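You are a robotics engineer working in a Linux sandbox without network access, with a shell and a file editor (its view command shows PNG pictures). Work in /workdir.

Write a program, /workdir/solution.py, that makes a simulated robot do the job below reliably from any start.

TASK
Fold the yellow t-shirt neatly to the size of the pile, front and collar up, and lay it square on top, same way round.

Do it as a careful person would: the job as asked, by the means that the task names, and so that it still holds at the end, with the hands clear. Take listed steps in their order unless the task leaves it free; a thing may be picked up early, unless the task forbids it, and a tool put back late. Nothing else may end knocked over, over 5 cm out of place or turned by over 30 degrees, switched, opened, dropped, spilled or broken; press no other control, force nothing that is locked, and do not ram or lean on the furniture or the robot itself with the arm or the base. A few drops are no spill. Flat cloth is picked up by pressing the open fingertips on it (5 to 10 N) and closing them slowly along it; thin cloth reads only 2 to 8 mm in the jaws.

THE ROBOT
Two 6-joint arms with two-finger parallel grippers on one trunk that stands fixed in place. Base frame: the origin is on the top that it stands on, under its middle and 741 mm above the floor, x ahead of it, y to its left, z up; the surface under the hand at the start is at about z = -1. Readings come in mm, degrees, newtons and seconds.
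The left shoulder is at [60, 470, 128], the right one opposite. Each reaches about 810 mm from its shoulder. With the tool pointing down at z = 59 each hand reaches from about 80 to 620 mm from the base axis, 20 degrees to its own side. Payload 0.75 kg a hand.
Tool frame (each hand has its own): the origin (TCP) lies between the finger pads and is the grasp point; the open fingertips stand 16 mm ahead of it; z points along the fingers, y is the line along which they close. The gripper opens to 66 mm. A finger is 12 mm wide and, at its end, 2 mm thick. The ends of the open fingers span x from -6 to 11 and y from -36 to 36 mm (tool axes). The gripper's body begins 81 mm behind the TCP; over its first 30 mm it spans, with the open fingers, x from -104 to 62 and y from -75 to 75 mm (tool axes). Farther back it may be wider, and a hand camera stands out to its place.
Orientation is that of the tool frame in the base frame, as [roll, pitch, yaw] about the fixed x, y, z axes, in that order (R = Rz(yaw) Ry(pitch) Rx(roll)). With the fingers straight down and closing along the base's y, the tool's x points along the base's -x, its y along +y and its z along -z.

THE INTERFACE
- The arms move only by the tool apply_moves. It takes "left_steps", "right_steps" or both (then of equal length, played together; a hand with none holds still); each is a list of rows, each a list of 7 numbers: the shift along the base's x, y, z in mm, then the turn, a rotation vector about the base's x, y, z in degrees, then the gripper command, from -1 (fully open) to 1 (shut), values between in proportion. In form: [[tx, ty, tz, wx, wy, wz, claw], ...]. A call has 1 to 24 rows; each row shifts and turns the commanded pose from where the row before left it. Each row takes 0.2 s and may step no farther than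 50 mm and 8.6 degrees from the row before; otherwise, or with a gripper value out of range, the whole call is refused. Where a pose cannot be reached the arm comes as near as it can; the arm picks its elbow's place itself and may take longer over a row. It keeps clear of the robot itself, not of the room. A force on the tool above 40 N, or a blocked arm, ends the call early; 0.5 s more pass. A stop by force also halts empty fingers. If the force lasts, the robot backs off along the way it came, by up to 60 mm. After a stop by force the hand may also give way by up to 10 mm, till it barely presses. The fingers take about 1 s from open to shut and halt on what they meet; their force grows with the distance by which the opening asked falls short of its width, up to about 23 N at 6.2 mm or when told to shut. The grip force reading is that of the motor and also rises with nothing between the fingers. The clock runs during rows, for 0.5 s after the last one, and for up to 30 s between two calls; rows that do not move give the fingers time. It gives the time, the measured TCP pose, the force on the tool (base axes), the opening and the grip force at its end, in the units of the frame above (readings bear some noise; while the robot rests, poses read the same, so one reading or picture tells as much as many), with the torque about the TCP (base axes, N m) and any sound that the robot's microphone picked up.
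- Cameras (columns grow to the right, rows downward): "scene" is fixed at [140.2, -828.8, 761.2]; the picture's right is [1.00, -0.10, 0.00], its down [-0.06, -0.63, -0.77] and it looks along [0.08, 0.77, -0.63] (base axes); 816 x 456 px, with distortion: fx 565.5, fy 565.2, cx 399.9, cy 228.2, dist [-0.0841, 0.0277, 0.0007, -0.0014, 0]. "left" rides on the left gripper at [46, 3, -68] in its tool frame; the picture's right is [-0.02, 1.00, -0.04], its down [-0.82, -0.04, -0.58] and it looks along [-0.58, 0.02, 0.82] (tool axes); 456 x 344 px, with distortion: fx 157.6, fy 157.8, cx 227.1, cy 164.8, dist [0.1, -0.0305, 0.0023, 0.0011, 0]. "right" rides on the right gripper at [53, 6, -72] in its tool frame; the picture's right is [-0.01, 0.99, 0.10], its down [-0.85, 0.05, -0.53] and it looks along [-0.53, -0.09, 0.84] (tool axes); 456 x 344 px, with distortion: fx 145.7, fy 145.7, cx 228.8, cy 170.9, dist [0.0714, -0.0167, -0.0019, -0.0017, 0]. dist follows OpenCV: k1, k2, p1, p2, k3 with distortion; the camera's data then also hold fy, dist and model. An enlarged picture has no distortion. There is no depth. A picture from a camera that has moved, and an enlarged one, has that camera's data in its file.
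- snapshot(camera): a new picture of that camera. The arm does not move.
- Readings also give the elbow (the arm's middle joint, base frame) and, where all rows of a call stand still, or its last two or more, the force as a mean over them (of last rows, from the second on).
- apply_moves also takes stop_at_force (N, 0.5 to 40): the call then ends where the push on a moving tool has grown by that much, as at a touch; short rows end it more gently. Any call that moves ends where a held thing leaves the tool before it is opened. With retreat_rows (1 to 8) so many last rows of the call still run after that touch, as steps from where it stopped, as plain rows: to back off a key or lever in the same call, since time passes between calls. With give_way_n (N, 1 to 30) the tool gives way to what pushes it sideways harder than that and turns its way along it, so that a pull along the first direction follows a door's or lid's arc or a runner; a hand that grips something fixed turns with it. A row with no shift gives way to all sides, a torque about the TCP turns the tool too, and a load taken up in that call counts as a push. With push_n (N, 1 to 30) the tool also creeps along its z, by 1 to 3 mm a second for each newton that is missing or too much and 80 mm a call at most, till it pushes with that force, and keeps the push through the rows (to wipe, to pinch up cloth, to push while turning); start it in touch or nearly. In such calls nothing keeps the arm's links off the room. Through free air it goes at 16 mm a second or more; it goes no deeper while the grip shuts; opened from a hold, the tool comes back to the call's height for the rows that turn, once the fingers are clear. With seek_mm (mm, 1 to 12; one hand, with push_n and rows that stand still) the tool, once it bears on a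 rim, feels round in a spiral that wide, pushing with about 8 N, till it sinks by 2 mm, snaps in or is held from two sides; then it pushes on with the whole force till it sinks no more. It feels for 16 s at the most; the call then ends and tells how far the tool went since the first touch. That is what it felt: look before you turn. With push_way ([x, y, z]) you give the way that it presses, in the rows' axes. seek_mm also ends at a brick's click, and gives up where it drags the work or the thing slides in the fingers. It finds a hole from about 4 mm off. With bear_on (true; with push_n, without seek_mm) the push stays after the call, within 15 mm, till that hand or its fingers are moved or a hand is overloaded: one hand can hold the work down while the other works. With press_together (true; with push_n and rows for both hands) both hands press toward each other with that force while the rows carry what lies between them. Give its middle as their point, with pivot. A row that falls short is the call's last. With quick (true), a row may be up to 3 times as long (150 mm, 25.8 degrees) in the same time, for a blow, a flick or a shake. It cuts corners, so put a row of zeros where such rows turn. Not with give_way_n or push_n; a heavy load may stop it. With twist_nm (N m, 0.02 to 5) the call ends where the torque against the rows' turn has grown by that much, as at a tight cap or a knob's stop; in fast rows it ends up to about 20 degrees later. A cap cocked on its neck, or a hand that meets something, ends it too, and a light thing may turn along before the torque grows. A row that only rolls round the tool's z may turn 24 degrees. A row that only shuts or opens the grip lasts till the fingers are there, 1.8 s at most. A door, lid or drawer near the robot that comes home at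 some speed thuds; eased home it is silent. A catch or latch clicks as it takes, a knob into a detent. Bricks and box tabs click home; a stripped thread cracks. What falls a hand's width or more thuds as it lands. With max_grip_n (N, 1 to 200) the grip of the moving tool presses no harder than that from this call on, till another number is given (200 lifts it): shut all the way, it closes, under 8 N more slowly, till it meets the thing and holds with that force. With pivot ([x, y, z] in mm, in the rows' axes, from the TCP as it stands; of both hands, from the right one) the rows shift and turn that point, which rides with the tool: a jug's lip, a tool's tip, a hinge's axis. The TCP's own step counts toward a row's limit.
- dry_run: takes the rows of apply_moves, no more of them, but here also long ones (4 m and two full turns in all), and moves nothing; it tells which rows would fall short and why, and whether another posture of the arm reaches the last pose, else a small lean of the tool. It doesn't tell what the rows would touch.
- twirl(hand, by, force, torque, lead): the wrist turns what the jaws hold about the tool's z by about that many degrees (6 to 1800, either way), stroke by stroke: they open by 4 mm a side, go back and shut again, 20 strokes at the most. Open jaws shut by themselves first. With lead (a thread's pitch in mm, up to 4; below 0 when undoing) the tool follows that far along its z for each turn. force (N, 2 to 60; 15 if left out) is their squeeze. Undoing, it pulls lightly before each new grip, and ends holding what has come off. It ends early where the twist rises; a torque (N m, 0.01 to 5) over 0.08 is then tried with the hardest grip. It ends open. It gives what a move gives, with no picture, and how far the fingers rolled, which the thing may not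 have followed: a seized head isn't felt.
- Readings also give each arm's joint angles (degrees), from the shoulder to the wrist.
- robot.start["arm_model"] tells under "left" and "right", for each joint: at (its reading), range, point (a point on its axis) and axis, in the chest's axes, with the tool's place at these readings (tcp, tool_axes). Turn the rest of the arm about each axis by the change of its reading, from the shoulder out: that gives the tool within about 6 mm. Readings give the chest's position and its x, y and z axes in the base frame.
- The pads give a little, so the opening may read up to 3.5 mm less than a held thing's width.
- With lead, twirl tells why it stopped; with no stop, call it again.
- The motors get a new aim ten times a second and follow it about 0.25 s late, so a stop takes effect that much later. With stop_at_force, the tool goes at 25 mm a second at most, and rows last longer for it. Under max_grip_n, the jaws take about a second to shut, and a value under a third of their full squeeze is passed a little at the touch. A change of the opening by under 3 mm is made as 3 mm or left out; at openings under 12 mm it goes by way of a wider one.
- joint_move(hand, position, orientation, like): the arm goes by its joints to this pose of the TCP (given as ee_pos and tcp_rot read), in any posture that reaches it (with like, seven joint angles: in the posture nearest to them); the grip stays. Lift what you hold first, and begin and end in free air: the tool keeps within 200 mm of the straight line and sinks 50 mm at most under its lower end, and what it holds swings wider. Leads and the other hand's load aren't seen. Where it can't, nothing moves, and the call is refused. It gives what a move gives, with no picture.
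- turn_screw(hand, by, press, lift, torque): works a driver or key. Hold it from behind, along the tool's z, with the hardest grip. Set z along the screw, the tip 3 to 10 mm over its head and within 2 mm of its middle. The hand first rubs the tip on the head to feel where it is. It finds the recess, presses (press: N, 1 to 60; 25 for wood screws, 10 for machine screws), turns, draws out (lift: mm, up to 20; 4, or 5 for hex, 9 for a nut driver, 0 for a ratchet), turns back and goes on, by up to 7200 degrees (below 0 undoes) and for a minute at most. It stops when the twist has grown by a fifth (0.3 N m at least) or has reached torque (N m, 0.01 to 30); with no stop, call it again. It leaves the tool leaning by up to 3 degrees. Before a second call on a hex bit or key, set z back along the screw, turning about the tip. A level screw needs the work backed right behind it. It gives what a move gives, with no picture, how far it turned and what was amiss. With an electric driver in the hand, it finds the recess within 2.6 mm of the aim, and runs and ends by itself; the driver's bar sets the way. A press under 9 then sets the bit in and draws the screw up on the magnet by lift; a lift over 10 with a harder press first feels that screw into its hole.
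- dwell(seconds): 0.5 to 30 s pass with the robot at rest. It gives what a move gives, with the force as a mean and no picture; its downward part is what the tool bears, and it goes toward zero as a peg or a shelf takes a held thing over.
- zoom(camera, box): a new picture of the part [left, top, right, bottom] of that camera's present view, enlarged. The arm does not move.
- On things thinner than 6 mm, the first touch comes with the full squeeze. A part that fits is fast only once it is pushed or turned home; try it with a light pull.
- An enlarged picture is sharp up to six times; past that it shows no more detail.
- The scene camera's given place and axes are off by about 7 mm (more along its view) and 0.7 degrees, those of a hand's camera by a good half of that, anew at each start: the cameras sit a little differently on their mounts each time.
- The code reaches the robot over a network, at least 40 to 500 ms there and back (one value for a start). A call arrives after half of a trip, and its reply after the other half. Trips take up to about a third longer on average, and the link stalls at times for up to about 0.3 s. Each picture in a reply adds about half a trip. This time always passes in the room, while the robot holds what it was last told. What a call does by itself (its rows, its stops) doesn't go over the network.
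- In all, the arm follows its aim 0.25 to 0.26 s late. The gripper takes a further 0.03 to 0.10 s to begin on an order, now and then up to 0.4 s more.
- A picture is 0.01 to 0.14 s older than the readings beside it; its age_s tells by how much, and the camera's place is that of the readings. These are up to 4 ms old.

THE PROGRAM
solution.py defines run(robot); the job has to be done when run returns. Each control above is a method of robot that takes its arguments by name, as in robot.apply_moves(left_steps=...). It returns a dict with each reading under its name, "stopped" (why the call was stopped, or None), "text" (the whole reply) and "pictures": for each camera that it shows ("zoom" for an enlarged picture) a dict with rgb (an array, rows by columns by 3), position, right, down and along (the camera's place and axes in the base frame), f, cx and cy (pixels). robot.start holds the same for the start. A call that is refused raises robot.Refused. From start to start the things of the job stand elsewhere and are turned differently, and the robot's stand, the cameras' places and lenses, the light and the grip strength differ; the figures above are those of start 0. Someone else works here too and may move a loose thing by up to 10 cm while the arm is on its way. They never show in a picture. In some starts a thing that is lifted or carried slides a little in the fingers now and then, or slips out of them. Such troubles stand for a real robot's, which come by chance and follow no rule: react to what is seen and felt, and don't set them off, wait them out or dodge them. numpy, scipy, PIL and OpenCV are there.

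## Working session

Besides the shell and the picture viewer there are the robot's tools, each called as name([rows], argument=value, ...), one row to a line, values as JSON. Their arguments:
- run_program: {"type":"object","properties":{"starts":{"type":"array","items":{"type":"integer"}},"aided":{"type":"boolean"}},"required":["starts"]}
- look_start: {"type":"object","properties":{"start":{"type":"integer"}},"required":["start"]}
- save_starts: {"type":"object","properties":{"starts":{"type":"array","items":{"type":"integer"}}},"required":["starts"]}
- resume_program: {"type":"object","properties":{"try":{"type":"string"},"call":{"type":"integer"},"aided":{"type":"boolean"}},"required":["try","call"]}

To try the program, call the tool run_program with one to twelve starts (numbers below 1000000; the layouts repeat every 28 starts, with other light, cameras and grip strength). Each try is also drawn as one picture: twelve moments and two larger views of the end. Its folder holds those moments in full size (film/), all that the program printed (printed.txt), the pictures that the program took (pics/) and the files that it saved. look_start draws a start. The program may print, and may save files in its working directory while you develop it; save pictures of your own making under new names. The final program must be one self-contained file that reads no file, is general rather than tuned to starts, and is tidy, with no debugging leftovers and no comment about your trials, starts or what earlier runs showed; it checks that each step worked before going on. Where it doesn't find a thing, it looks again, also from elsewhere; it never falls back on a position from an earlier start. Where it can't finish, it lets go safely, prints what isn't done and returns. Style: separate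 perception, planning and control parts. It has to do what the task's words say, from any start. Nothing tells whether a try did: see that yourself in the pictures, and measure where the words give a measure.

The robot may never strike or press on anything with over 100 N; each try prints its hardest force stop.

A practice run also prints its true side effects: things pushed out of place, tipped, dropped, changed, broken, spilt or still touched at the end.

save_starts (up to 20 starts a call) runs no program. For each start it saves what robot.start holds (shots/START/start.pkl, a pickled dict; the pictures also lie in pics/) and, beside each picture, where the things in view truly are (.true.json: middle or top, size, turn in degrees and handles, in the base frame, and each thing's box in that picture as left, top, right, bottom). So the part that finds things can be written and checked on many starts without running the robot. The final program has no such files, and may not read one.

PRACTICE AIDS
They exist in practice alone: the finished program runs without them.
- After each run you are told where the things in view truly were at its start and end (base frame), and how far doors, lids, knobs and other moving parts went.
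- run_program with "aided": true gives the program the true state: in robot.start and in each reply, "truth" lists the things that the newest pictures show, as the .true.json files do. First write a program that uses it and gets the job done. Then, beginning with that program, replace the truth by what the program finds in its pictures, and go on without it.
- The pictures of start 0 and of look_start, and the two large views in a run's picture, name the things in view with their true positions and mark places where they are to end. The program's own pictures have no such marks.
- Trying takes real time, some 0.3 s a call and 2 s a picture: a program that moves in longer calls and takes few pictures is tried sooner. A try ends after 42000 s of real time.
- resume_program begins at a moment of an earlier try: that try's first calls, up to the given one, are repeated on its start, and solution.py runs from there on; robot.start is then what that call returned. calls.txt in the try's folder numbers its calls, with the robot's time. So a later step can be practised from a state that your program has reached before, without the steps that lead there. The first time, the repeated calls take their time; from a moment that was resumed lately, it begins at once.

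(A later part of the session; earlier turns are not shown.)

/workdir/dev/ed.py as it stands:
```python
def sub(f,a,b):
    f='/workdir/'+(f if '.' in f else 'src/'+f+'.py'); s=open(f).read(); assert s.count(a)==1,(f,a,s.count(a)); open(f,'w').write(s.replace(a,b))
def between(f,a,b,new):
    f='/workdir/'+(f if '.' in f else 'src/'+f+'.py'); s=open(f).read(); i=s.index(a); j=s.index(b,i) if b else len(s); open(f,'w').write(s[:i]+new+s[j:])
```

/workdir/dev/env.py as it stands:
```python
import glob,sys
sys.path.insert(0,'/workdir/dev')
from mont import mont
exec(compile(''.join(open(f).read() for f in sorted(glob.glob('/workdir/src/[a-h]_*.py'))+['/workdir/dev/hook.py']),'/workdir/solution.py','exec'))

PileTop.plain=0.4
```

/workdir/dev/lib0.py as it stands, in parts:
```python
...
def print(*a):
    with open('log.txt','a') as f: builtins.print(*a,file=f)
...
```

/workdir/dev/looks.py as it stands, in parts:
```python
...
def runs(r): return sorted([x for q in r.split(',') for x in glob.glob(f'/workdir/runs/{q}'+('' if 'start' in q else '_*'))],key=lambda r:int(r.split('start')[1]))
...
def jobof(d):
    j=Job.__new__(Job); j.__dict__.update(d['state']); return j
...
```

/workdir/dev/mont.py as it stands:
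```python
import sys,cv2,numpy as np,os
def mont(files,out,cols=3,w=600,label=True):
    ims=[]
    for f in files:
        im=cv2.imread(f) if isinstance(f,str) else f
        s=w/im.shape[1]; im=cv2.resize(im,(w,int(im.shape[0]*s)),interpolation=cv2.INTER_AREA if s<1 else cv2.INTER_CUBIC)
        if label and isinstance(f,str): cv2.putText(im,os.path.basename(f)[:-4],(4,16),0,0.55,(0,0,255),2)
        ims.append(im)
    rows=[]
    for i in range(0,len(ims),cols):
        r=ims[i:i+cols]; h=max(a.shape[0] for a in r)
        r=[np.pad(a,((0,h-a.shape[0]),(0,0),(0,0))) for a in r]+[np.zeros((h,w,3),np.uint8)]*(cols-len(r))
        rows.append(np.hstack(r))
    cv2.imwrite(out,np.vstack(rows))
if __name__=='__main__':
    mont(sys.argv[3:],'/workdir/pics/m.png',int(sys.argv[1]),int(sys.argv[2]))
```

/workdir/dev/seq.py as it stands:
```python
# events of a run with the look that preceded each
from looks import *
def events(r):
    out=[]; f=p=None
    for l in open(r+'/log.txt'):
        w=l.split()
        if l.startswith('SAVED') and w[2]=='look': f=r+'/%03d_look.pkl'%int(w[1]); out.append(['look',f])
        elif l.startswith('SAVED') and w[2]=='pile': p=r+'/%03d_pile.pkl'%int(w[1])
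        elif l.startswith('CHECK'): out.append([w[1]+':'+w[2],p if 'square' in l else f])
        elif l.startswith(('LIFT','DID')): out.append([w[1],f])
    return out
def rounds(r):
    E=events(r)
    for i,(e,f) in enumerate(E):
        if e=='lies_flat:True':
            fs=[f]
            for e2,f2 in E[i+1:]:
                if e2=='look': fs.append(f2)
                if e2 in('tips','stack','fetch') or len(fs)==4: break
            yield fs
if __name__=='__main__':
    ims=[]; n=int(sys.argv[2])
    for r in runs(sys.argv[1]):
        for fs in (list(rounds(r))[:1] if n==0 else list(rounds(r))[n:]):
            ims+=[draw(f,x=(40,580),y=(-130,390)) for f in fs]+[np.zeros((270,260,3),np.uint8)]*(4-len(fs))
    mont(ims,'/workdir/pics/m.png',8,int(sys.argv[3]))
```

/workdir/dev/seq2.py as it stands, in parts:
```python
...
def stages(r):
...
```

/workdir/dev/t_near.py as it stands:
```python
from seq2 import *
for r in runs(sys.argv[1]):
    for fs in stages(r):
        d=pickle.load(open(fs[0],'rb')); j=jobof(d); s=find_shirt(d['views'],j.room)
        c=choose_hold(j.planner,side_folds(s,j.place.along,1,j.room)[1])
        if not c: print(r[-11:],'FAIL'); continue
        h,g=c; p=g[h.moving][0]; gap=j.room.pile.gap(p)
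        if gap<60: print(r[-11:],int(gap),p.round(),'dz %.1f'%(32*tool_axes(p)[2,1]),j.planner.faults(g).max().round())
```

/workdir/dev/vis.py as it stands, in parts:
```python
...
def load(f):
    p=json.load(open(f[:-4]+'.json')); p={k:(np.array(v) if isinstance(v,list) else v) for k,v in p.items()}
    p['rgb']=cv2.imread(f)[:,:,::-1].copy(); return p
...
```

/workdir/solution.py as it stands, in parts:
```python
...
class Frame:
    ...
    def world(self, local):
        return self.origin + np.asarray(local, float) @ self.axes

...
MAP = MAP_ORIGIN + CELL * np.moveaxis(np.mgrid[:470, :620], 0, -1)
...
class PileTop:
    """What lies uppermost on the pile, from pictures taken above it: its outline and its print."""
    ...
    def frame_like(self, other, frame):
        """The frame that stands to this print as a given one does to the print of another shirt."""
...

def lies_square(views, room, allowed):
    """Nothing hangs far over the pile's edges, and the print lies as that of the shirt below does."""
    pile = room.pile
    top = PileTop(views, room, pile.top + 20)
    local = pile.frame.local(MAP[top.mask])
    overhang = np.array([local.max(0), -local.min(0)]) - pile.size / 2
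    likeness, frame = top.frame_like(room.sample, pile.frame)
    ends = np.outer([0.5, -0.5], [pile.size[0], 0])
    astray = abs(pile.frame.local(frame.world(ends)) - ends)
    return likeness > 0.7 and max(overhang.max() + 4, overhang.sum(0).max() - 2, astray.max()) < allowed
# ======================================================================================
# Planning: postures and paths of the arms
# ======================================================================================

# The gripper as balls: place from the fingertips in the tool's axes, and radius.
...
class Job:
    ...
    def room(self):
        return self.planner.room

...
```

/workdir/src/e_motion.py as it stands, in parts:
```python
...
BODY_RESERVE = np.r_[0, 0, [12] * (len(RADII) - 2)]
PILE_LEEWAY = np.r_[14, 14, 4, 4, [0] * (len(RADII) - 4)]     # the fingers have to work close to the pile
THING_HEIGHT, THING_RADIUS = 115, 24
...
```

```bash
cd /workdir/dev; printf "Room.sample=PileTop\n" >> env.py; python t_near.py 025,026; cat ../src/[a-h]_*.py > /tmp/s.py; awk 'length>110' /tmp/s.py; grep -n -B3 '^# =====' /tmp/s.py | grep -A3 -E '^[0-9]+-.+' | head -40
```

```text
025_start52 52 [196. -69.   0.   0.   0.  -3.] dz 0.0 0.0
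025_start54 44 [193. -70.  -2. -17.  -4.   8.] dz -0.9 0.0
025_start57 53 [ 215. -142.   -5.    0.    0.    1.] dz 0.0 0.0
025_start58 59 [171. -29.  -5.   0.   0.  -1.] dz 0.0 0.0
025_start69 48 [176. -46.  -5. -10.  -2.   5.] dz -0.6 0.0
025_start71 34 [ 218. -109.   -7.  -26.  -12.   22.] dz -1.0 0.0
025_start79 24 [ 211. -111.   -4.   34.  -16.  -22.] dz -1.1 1.0
026_start80 25 [212. -89.  -0.  33. -15. -21.] dz -1.0 0.0
026_start80 46 [212. -67.  -0.   9.  -2.  -7.] dz -0.4 0.0
026_start84 40 [ 212. -118.   -3.  -18.   -5.   12.] dz -0.6 0.0
026_start84 54 [ 219. -105.   -3.   10.   -1.   -2.] dz -0.2 0.0
026_start86 44 [168. -47.  -6.  12.  -2.  -5.] dz -0.4 0.0
026_start86 44 [183. -41.  -6.  11.  -2.  -7.] dz -0.3 0.0
026_start87 41 [168. -49. -10.  11.  -1.  -1.] dz -0.3 0.0
026_start88 24 [ 200. -104.   -7.   34.  -16.  -22.] dz -1.0 1.0
026_start88 47 [201. -83.  -7.  10.  -1.  -0.] dz -0.7 0.0
026_start89 56 [176. -68.  -3.   0.   0.  -4.] dz 0.0 0.0
026_start90 26 [ 212. -141.   -3.  -31.  -25. -146.] dz 1.8 1.0
026_start91 36 [ 209. -129.   -3.  -13.   -2.    8.] dz -0.2 0.0
026_start91 45 [ 224. -132.   -3.   -1.   -0.    3.] dz -0.0 0.0
    return likeness > 0.7 and max(overhang.max() + 2, overhang.sum(0).max() - 6, 0.85 * astray.max()) < allowed
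24-    """A step could not be planned or did not work; the job may go on after a new look."""
25-
26-
27:# ======================================================================================
28-# Geometry and the arms' kinematics
29:# ======================================================================================
--
150-    return np.array(reading[hand + "_ee_pos"]) + TCP_TO_TIP * axes[:, 2], axes
151-
152-
153:# ======================================================================================
154-# Perception: cameras and their calibration
155:# ======================================================================================
--
336-        return (places[:, 0] + depth[:, None] * a)[good]
337-
338-
339:# ======================================================================================
340-# Perception: the table, the wall and the pile
341:# ======================================================================================
--
521-        return max(fits, key=lambda fit: fit[0])
522-
523-
524:# ======================================================================================
525-# Perception: the shirt
526:# ======================================================================================
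--
687-        return self.edge_at(frame, 0, frame.local(tip)[0] + step, side)
688-
689-
690:# ======================================================================================
691-# Perception: whether a step has worked
692:# ======================================================================================
--
724-    ends = np.outer([0.5, -0.5], [pile.size[0], 0])
725-    astray = abs(pile.frame.local(frame.world(ends)) - ends)
726-    return likeness > 0.7 and max(overhang.max() + 2, overhang.sum(0).max() - 6, 0.85 * astray.max()) < allowed
727:# ======================================================================================
728-# Planning: postures and paths of the arms
```

```bash
cd /workdir/dev; cat > /tmp/e.py <<'E'
from ed import *
sub('e_motion','[14, 14, 4, 4,','[14, 14, 7, 7,')
between('d_shirt','def lies_square',None,'''def lies_square(views, room, allowed):
    """Nothing hangs far over the pile's edges, and the print lies as that of the shirt below does."""
    pile = room.pile
    top = PileTop(views, room, pile.top + 20)
    local = pile.frame.local(MAP[top.mask])
    overhang = np.array([local.max(0), -local.min(0)]) - pile.size / 2
    oversize = overhang.sum(0) - 6      # the pile's size leaves out the tips that count here
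    likeness, frame = top.frame_like(room.sample, pile.frame)
    ends = np.outer([0.4, -0.4], [pile.size[0], 0])
    astray = abs(pile.frame.local(frame.world(ends)) - ends)
    return likeness > 0.7 and max(overhang.max(), oversize.max(), astray.max()) < allowed


''')
E
PYTHONPATH=. python /tmp/e.py; cd ..; cat src/[a-h]_*.py > solution.py; python -m py_compile solution.py; grep -n -B3 '^# =====' solution.py | grep -E '^[0-9]+-[^#]+$' | head -20; cd dev; python - <<'E'
from seq2 import *
for r in runs('026,024'):
    for fs in stages(r):
        if len(fs)<4: continue
        d=pickle.load(open(fs[3],'rb')); j=jobof(d)
        if j.room.sample is PileTop: continue
        print(r[-7:],[lies_square(d['views'],j.room,a) for a in(22,24,25)],j.room.pile.frame.local(np.array(tr(d)['neck'])).round())
E
```

```text
24-    """A step could not be planned or did not work; the job may go on after a new look."""
150-    return np.array(reading[hand + "_ee_pos"]) + TCP_TO_TIP * axes[:, 2], axes
336-        return (places[:, 0] + depth[:, None] * a)[good]
521-        return max(fits, key=lambda fit: fit[0])
687-        return self.edge_at(frame, 0, frame.local(tip)[0] + step, side)
727-    return likeness > 0.7 and max(overhang.max(), oversize.max(), astray.max()) < allowed
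873-        return self.track(start, [out, back, goal], moving)
1147-                leans=np.c_[[12, 12], leans] @ frame.axes, spare=16, level=0)
1326-            self.withdraw(moving)
start80 [np.False_, np.False_, np.False_] [105. -26.]
start80 [np.False_, np.True_, np.True_] [104. -12.]
start81 [np.True_, np.True_, np.True_] [100.  -1.]
start82 [np.True_, np.True_, np.True_] [105.  19.]
start83 [np.True_, np.True_, np.True_] [93. -9.]
start84 [np.True_, np.True_, np.True_] [104.   1.]
start84 [np.True_, np.True_, np.True_] [90. -3.]
start86 [np.False_, np.True_, np.True_] [106.  -3.]
start86 [np.True_, np.True_, np.True_] [97. -3.]
start87 [np.True_, np.True_, np.True_] [103.  -2.]
start88 [np.False_, np.False_, np.False_] [ 97. -22.]
start89 [np.True_, np.True_, np.True_] [92. -9.]
start90 [np.False_, np.False_, np.False_] [113. -62.]
start91 [np.True_, np.True_, np.True_] [111. -11.]
```

run_program(starts=[100,101,102,103,104,105,106,107,108,109,110,111])

```text
start 100: the program ran to its end; ended at 402 s after 267 calls; force stops 0; side effects: none; picture: runs/027_start100/film.png
truly, at the start (base frame, mm): yellow t-shirt middle [234.0, 15.0, 22.0], its own corners (two of the hem, then the upper outer ends) [[247.0, 2.0, -3.0], [241.0, 68.0, -3.0], [237.0, 110.0, 1.0], [261.0, -80.0, -3.0]], the middle of its top edge [284.0, 119.0, -2.0], 24% lying open; folded yellow t-shirt middle [276.0, -285.0, 48.0], turned -61.0 degrees; folded yellow t-shirt middle [285.0, -286.0, 27.0], turned -60.0 degrees; folded yellow t-shirt middle [278.0, -285.0, 6.0], turned -62.0 degrees; price sign middle [542.0, -320.0, 48.0], turned -150.0 degrees
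truly, at the end (base frame, mm): yellow t-shirt middle [264.0, -293.0, 78.0], its own corners (two of the hem, then the upper outer ends) [[284.0, -219.0, 65.0], [323.0, -310.0, 78.0], [275.0, -216.0, 83.0], [300.0, -262.0, 75.0]], the middle of its top edge [377.0, -245.0, 60.0], 27% lying open; folded yellow t-shirt middle [276.0, -285.0, 48.0], turned -61.0 degrees; folded yellow t-shirt middle [285.0, -286.0, 27.0], turned -60.0 degrees; folded yellow t-shirt middle [278.0, -285.0, 6.0], turned -62.0 degrees
The t-shirt is folded and lies on the pile.

start 101: the program ran to its end; ended at 952 s after 609 calls; force stops 0; side effects: none; picture: runs/027_start101/film.png
truly, at the start (base frame, mm): yellow t-shirt middle [182.0, 112.0, 24.0], its own corners (two of the hem, then the upper outer ends) [[200.0, 106.0, 0.0], [163.0, 162.0, 0.0], [140.0, 197.0, 4.0], [251.0, 41.0, 0.0]], the middle of its top edge [176.0, 226.0, 0.0], 24% lying open; price sign middle [565.0, -233.0, 50.0], turned -69.0 degrees; picnic flask middle [316.0, -792.0, 85.0], turned -85.0 degrees; paper plates box middle [629.0, -753.0, 159.0], turned -77.0 degrees; folded yellow t-shirt middle [130.0, -203.0, 51.0], turned -66.0 degrees; picnic beaker middle [222.0, -800.0, 40.0], turned -85.0 degrees; folded yellow t-shirt middle [141.0, -201.0, 29.0], turned -65.0 degrees; folded yellow t-shirt middle [134.0, -197.0, 9.0], turned -67.0 degrees
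truly, at the end (base frame, mm): yellow t-shirt middle [112.0, -212.0, 77.0], its own corners (two of the hem, then the upper outer ends) [[159.0, -149.0, 63.0], [184.0, -236.0, 77.0], [167.0, -197.0, 80.0], [171.0, -233.0, 80.0]], the middle of its top edge [223.0, -165.0, 63.0], 29% lying open; folded yellow t-shirt middle [127.0, -203.0, 51.0], turned -70.0 degrees; folded yellow t-shirt middle [141.0, -200.0, 29.0], turned -65.0 degrees
Trying again, since the shirt is not where it was seen.
Trying again, since the cloth slipped out of the fingers.
The t-shirt is folded and lies on the pile.

start 102: the program ran to its end; ended at 816 s after 542 calls; force stops 0; side effects: none; picture: runs/027_start102/film.png
truly, at the start (base frame, mm): yellow t-shirt middle [276.0, 110.0, 25.0], its own corners (two of the hem, then the upper outer ends) [[291.0, 99.0, 0.0], [272.0, 163.0, 0.0], [259.0, 204.0, 4.0], [323.0, 23.0, 0.0]], the middle of its top edge [303.0, 222.0, 0.0], 24% lying open; price sign middle [426.0, -309.0, 51.0], turned -100.0 degrees; folded yellow t-shirt middle [224.0, -270.0, 51.0], turned -70.0 degrees; folded yellow t-shirt middle [234.0, -273.0, 30.0], turned -69.0 degrees; folded yellow t-shirt middle [226.0, -270.0, 9.0], turned -72.0 degrees; paper plates box middle [519.0, -860.0, 159.0], turned -88.0 degrees
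truly, at the end (base frame, mm): yellow t-shirt middle [206.0, -283.0, 81.0], its own corners (two of the hem, then the upper outer ends) [[246.0, -248.0, 81.0], [275.0, -310.0, 80.0], [235.0, -212.0, 84.0], [270.0, -278.0, 82.0]], the middle of its top edge [322.0, -256.0, 63.0], 26% lying open; folded yellow t-shirt middle [223.0, -273.0, 51.0], turned -72.0 degrees; folded yellow t-shirt middle [234.0, -273.0, 30.0], turned -69.0 degrees; price sign middle [426.0, -309.0, 51.0], turned -100.0 degrees; folded yellow t-shirt middle [226.0, -270.0, 9.0], turned -72.0 degrees
Trying again, since the fingers did not catch the cloth.
The t-shirt is folded and lies on the pile.

start 103: the program ran to its end; ended at 820 s after 465 calls; force stops 0; side effects: none; picture: runs/027_start103/film.png
truly, at the start (base frame, mm): yellow t-shirt middle [207.0, 97.0, 18.0], its own corners (two of the hem, then the upper outer ends) [[225.0, 92.0, -7.0], [187.0, 146.0, -6.0], [162.0, 180.0, -2.0], [278.0, 29.0, -7.0]], the middle of its top edge [197.0, 211.0, -6.0], 24% lying open; folded yellow t-shirt middle [129.0, -225.0, 44.0], turned -112.0 degrees; folded yellow t-shirt middle [136.0, -228.0, 23.0], turned -111.0 degrees; folded yellow t-shirt middle [132.0, -219.0, 2.0], turned -114.0 degrees; price sign middle [497.0, -260.0, 44.0], turned -103.0 degrees
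truly, at the end (base frame, mm): yellow t-shirt middle [107.0, -216.0, 72.0], its own corners (two of the hem, then the upper outer ends) [[199.0, -198.0, 58.0], [166.0, -307.0, 59.0], [165.0, -196.0, 85.0], [161.0, -225.0, 73.0]], the middle of its top edge [214.0, -268.0, 56.0], 28% lying open; folded yellow t-shirt middle [127.0, -227.0, 44.0], turned -113.0 degrees; folded yellow t-shirt middle [135.0, -228.0, 23.0], turned -111.0 degrees; picnic flask middle [315.0, -775.0, 78.0], turned -87.0 degrees
Trying again, since no safe way for the arms was found.
The t-shirt is folded and lies on the pile.

start 104: the program ran to its end; ended at 699 s after 495 calls; force stops 0; side effects: none; picture: runs/027_start104/film.png
truly, at the start (base frame, mm): yellow t-shirt middle [246.0, 130.0, 22.0], its own corners (two of the hem, then the upper outer ends) [[260.0, 117.0, -3.0], [250.0, 183.0, -3.0], [242.0, 225.0, 1.0], [281.0, 37.0, -3.0]], the middle of its top edge [288.0, 237.0, -2.0], 24% lying open; price sign middle [509.0, -329.0, 48.0], turned -53.0 degrees; paper plates box middle [502.0, -815.0, 156.0], turned -87.0 degrees; folded yellow t-shirt middle [137.0, -238.0, 48.0], turned -83.0 degrees; folded yellow t-shirt middle [149.0, -234.0, 27.0], turned -82.0 degrees; folded yellow t-shirt middle [143.0, -228.0, 6.0], turned -85.0 degrees; picnic flask middle [187.0, -796.0, 82.0], turned -95.0 degrees
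truly, at the end (base frame, mm): yellow t-shirt middle [118.0, -239.0, 74.0], its own corners (two of the hem, then the upper outer ends) [[177.0, -179.0, 73.0], [177.0, -278.0, 76.0], [152.0, -188.0, 72.0], [160.0, -291.0, 77.0]], the middle of its top edge [241.0, -225.0, 60.0], 28% lying open; folded yellow t-shirt middle [137.0, -238.0, 48.0], turned -83.0 degrees; folded yellow t-shirt middle [149.0, -234.0, 27.0], turned -82.0 degrees; price sign middle [509.0, -329.0, 48.0], turned -53.0 degrees
The t-shirt is folded and lies on the pile.

start 105: the program ran to its end; ended at 413 s after 231 calls; force stops 0; side effects: none; picture: runs/027_start105/film.png
truly, at the start (base frame, mm): yellow t-shirt middle [197.0, 35.0, 23.0], its own corners (two of the hem, then the upper outer ends) [[215.0, 29.0, -1.0], [177.0, 84.0, -1.0], [152.0, 118.0, 3.0], [269.0, -33.0, -2.0]], the middle of its top edge [187.0, 149.0, -1.0], 24% lying open; folded yellow t-shirt middle [174.0, -245.0, 50.0], turned -106.0 degrees; folded yellow t-shirt middle [182.0, -253.0, 28.0], turned -105.0 degrees; folded yellow t-shirt middle [178.0, -244.0, 8.0], turned -107.0 degrees; price sign middle [517.0, -423.0, 49.0], turned -54.0 degrees
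truly, at the end (base frame, mm): yellow t-shirt middle [161.0, -244.0, 73.0], its own corners (two of the hem, then the upper outer ends) [[281.0, -224.0, 73.0], [219.0, -341.0, 80.0], [214.0, -224.0, 76.0], [208.0, -294.0, 66.0]], the middle of its top edge [260.0, -276.0, 70.0], 27% lying open; folded yellow t-shirt middle [174.0, -245.0, 50.0], turned -106.0 degrees; folded yellow t-shirt middle [182.0, -253.0, 28.0], turned -105.0 degrees; price sign middle [517.0, -423.0, 49.0], turned -54.0 degrees; folded yellow t-shirt middle [178.0, -244.0, 8.0], turned -107.0 degrees
The t-shirt is folded and lies on the pile.

start 106: the program ran to its end; ended at 351 s after 212 calls; force stops 0; side effects: none; picture: runs/027_start106/film.png
truly, at the start (base frame, mm): yellow t-shirt middle [149.0, 177.0, 22.0], its own corners (two of the hem, then the upper outer ends) [[166.0, 169.0, -2.0], [137.0, 229.0, -2.0], [118.0, 267.0, 2.0], [208.0, 98.0, -3.0]], the middle of its top edge [158.0, 292.0, -2.0], 24% lying open; price sign middle [514.0, -304.0, 48.0], turned -72.0 degrees; folded yellow t-shirt middle [156.0, -268.0, 48.0], turned -122.0 degrees; folded yellow t-shirt middle [162.0, -271.0, 27.0], turned -121.0 degrees; folded yellow t-shirt middle [159.0, -263.0, 7.0], turned -123.0 degrees; paper plates box middle [567.0, -807.0, 157.0], turned -83.0 degrees; picnic flask middle [252.0, -810.0, 83.0], turned -91.0 degrees
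truly, at the end (base frame, mm): yellow t-shirt middle [142.0, -261.0, 77.0], its own corners (two of the hem, then the upper outer ends) [[192.0, -229.0, 74.0], [171.0, -311.0, 78.0], [207.0, -239.0, 75.0], [149.0, -311.0, 85.0]], the middle of its top edge [250.0, -317.0, 60.0], 26% lying open; folded yellow t-shirt middle [156.0, -268.0, 48.0], turned -122.0 degrees; folded yellow t-shirt middle [162.0, -271.0, 27.0], turned -121.0 degrees; folded yellow t-shirt middle [159.0, -263.0, 7.0], turned -123.0 degrees; price sign middle [514.0, -304.0, 48.0], turned -72.0 degrees
The t-shirt is folded and lies on the pile.

start 107: the program ran to its end; ended at 1192 s after 798 calls; force stops 0; side effects: kids tee is still touched; picture: runs/027_start107/film.png
truly, at the start (base frame, mm): yellow t-shirt middle [155.0, 224.0, 23.0], its own corners (two of the hem, then the upper outer ends) [[173.0, 220.0, -2.0], [130.0, 271.0, -2.0], [103.0, 303.0, 2.0], [232.0, 162.0, -2.0]], the middle of its top edge [135.0, 337.0, -2.0], 24% lying open; picnic flask middle [370.0, -749.0, 83.0], turned -84.0 degrees; picnic beaker middle [276.0, -760.0, 38.0], turned -84.0 degrees; paper plates box middle [682.0, -704.0, 157.0], turned -76.0 degrees; folded yellow t-shirt middle [146.0, -253.0, 49.0], turned -76.0 degrees; folded yellow t-shirt middle [157.0, -247.0, 28.0], turned -75.0 degrees; price sign middle [605.0, -189.0, 48.0], turned -110.0 degrees; folded yellow t-shirt middle [150.0, -244.0, 7.0], turned -77.0 degrees; picnic beaker middle [182.0, -771.0, 38.0], turned -84.0 degrees
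truly, at the end (base frame, mm): yellow t-shirt middle [131.0, -265.0, 76.0], its own corners (two of the hem, then the upper outer ends) [[197.0, -218.0, 62.0], [197.0, -314.0, 65.0], [189.0, -233.0, 80.0], [187.0, -304.0, 73.0]], the middle of its top edge [246.0, -230.0, 45.0], 27% lying open; folded yellow t-shirt middle [124.0, -250.0, 49.0], turned -90.0 degrees; folded yellow t-shirt middle [157.0, -248.0, 28.0], turned -76.0 degrees; picnic flask middle [370.0, -749.0, 83.0], turned -84.0 degrees; folded yellow t-shirt middle [150.0, -245.0, 7.0], turned -78.0 degrees
Trying again, since a move ended early: stopped in row 4 (left hand): the held thing left the tool; the commanded pose is now the measured one.
The t-shirt is folded and lies on the pile.

start 108: the program ran to its end; ended at 303 s after 213 calls; force stops 0; side effects: none; picture: runs/027_start108/film.png
truly, at the start (base frame, mm): yellow t-shirt middle [189.0, 131.0, 25.0], its own corners (two of the hem, then the upper outer ends) [[204.0, 120.0, 0.0], [188.0, 184.0, 0.0], [177.0, 225.0, 4.0], [232.0, 42.0, 0.0]], the middle of its top edge [221.0, 241.0, 1.0], 24% lying open; price sign middle [537.0, -270.0, 51.0], turned -61.0 degrees; folded yellow t-shirt middle [260.0, -196.0, 51.0], turned -75.0 degrees; folded yellow t-shirt middle [272.0, -190.0, 30.0], turned -74.0 degrees; folded yellow t-shirt middle [265.0, -186.0, 9.0], turned -77.0 degrees; paper plates box middle [610.0, -816.0, 159.0], turned -78.0 degrees
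truly, at the end (base frame, mm): yellow t-shirt middle [244.0, -202.0, 80.0], its own corners (two of the hem, then the upper outer ends) [[284.0, -167.0, 71.0], [304.0, -240.0, 72.0], [307.0, -161.0, 73.0], [308.0, -245.0, 82.0]], the middle of its top edge [360.0, -166.0, 63.0], 26% lying open; folded yellow t-shirt middle [260.0, -196.0, 51.0], turned -75.0 degrees; folded yellow t-shirt middle [272.0, -190.0, 30.0], turned -74.0 degrees; folded yellow t-shirt middle [265.0, -186.0, 9.0], turned -77.0 degrees
The t-shirt is folded and lies on the pile.

start 109: the program ran to its end; ended at 855 s after 562 calls; force stops 0; side effects: none; picture: runs/027_start109/film.png
truly, at the start (base frame, mm): yellow t-shirt middle [129.0, 127.0, 17.0], its own corners (two of the hem, then the upper outer ends) [[147.0, 120.0, -7.0], [114.0, 178.0, -7.0], [92.0, 214.0, -3.0], [194.0, 52.0, -8.0]], the middle of its top edge [130.0, 242.0, -7.0], 24% lying open; folded yellow t-shirt middle [232.0, -228.0, 43.0], turned -80.0 degrees; price sign middle [573.0, -244.0, 43.0], turned -127.0 degrees; folded yellow t-shirt middle [244.0, -223.0, 22.0], turned -79.0 degrees; folded yellow t-shirt middle [238.0, -221.0, 1.0], turned -81.0 degrees; picnic flask middle [352.0, -843.0, 77.0], turned -85.0 degrees; paper plates box middle [665.0, -803.0, 151.0], turned -76.0 degrees; picnic beaker middle [258.0, -852.0, 33.0], turned -85.0 degrees
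truly, at the end (base frame, mm): yellow t-shirt middle [215.0, -240.0, 73.0], its own corners (two of the hem, then the upper outer ends) [[290.0, -195.0, 63.0], [273.0, -258.0, 72.0], [280.0, -221.0, 79.0], [257.0, -281.0, 78.0]], the middle of its top edge [328.0, -226.0, 55.0], 25% lying open; folded yellow t-shirt middle [231.0, -230.0, 43.0], turned -82.0 degrees; folded yellow t-shirt middle [245.0, -225.0, 22.0], turned -79.0 degrees; folded yellow t-shirt middle [238.0, -223.0, 1.0], turned -82.0 degrees
Trying again, since the fingers did not catch the cloth.
Trying again, since the fingers did not catch the cloth.
Trying again, since the fingers did not catch the cloth.
Trying again, since the shirt is not where it was seen.
The t-shirt is folded and lies on the pile.

start 110: the program ran to its end; ended at 541 s after 286 calls; force stops 0; side effects: none; picture: runs/027_start110/film.png
truly, at the start (base frame, mm): yellow t-shirt middle [177.0, 155.0, 23.0], its own corners (two of the hem, then the upper outer ends) [[196.0, 155.0, -1.0], [145.0, 198.0, -1.0], [112.0, 225.0, 3.0], [263.0, 108.0, -2.0]], the middle of its top edge [138.0, 264.0, -1.0], 24% lying open; folded yellow t-shirt middle [249.0, -216.0, 49.0], turned -99.0 degrees; folded yellow t-shirt middle [258.0, -224.0, 28.0], turned -98.0 degrees; folded yellow t-shirt middle [252.0, -216.0, 7.0], turned -101.0 degrees; price sign middle [546.0, -304.0, 49.0], turned -56.0 degrees
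truly, at the end (base frame, mm): yellow t-shirt middle [231.0, -214.0, 78.0], its own corners (two of the hem, then the upper outer ends) [[275.0, -211.0, 75.0], [248.0, -269.0, 77.0], [302.0, -173.0, 81.0], [281.0, -257.0, 61.0]], the middle of its top edge [356.0, -237.0, 61.0], 27% lying open; folded yellow t-shirt middle [249.0, -216.0, 49.0], turned -99.0 degrees; folded yellow t-shirt middle [258.0, -224.0, 28.0], turned -98.0 degrees; folded yellow t-shirt middle [252.0, -216.0, 7.0], turned -101.0 degrees
Trying again, since a move ended early: stopped in row 1 (left hand): the held thing left the tool; the commanded pose is now the measured one.
The t-shirt is folded and lies on the pile.

start 111: the program ran to its end; ended at 1072 s after 733 calls; force stops 1, the hardest at 40 N; side effects: none; picture: runs/027_start111/film.png
truly, at the start (base frame, mm): yellow t-shirt middle [171.0, 41.0, 20.0], its own corners (two of the hem, then the upper outer ends) [[185.0, 28.0, -5.0], [177.0, 94.0, -5.0], [172.0, 136.0, -1.0], [201.0, -53.0, -5.0]], the middle of its top edge [218.0, 146.0, -5.0], 24% lying open; price sign middle [477.0, -281.0, 45.0], turned -62.0 degrees; paper plates box middle [512.0, -852.0, 154.0], turned -83.0 degrees; folded yellow t-shirt middle [128.0, -203.0, 46.0], turned -104.0 degrees; folded yellow t-shirt middle [136.0, -213.0, 25.0], turned -103.0 degrees; folded yellow t-shirt middle [131.0, -205.0, 4.0], turned -106.0 degrees
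truly, at the end (base frame, mm): yellow t-shirt middle [107.0, -202.0, 73.0], its own corners (two of the hem, then the upper outer ends) [[135.0, -178.0, 64.0], [137.0, -252.0, 72.0], [172.0, -160.0, 82.0], [155.0, -247.0, 71.0]], the middle of its top edge [220.0, -248.0, 58.0], 27% lying open; folded yellow t-shirt middle [124.0, -207.0, 46.0], turned -106.0 degrees; price sign middle [477.0, -281.0, 45.0], turned -62.0 degrees; folded yellow t-shirt middle [134.0, -215.0, 25.0], turned -104.0 degrees
Trying again, since the shirt is not where it was seen.
Trying again, since the shirt is not where it was seen.
The t-shirt is folded and lies on the pile.
```

```bash
cd /workdir; ls; ls runs | tail -15; wc -l solution.py src/*.py; ls runs/027_start107 | head; cat runs/027_start107/printed.txt
```

```text
__pycache__
dev
pics
runs
shots
solution.py
src
src_019
src_022
src_025
src_026
start0
026_start89
026_start90
026_start91
027_start100
027_start101
027_start102
027_start103
027_start104
027_start105
027_start106
027_start107
027_start108
027_start109
027_start110
027_start111
  1620 solution.py
   152 src/a_geometry.py
   186 src/b_cameras.py
   185 src/c_room.py
   206 src/d_shirt.py
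   146 src/e_motion.py
   274 src/f_plans.py
   179 src/g_control.py
   292 src/h_job.py
  3240 total
calls.txt
film
film.png
pics
printed.txt
solution.py
Trying again, since a move ended early: stopped in row 4 (left hand): the held thing left the tool; the commanded pose is now the measured one.
The t-shirt is folded and lies on the pile.
```

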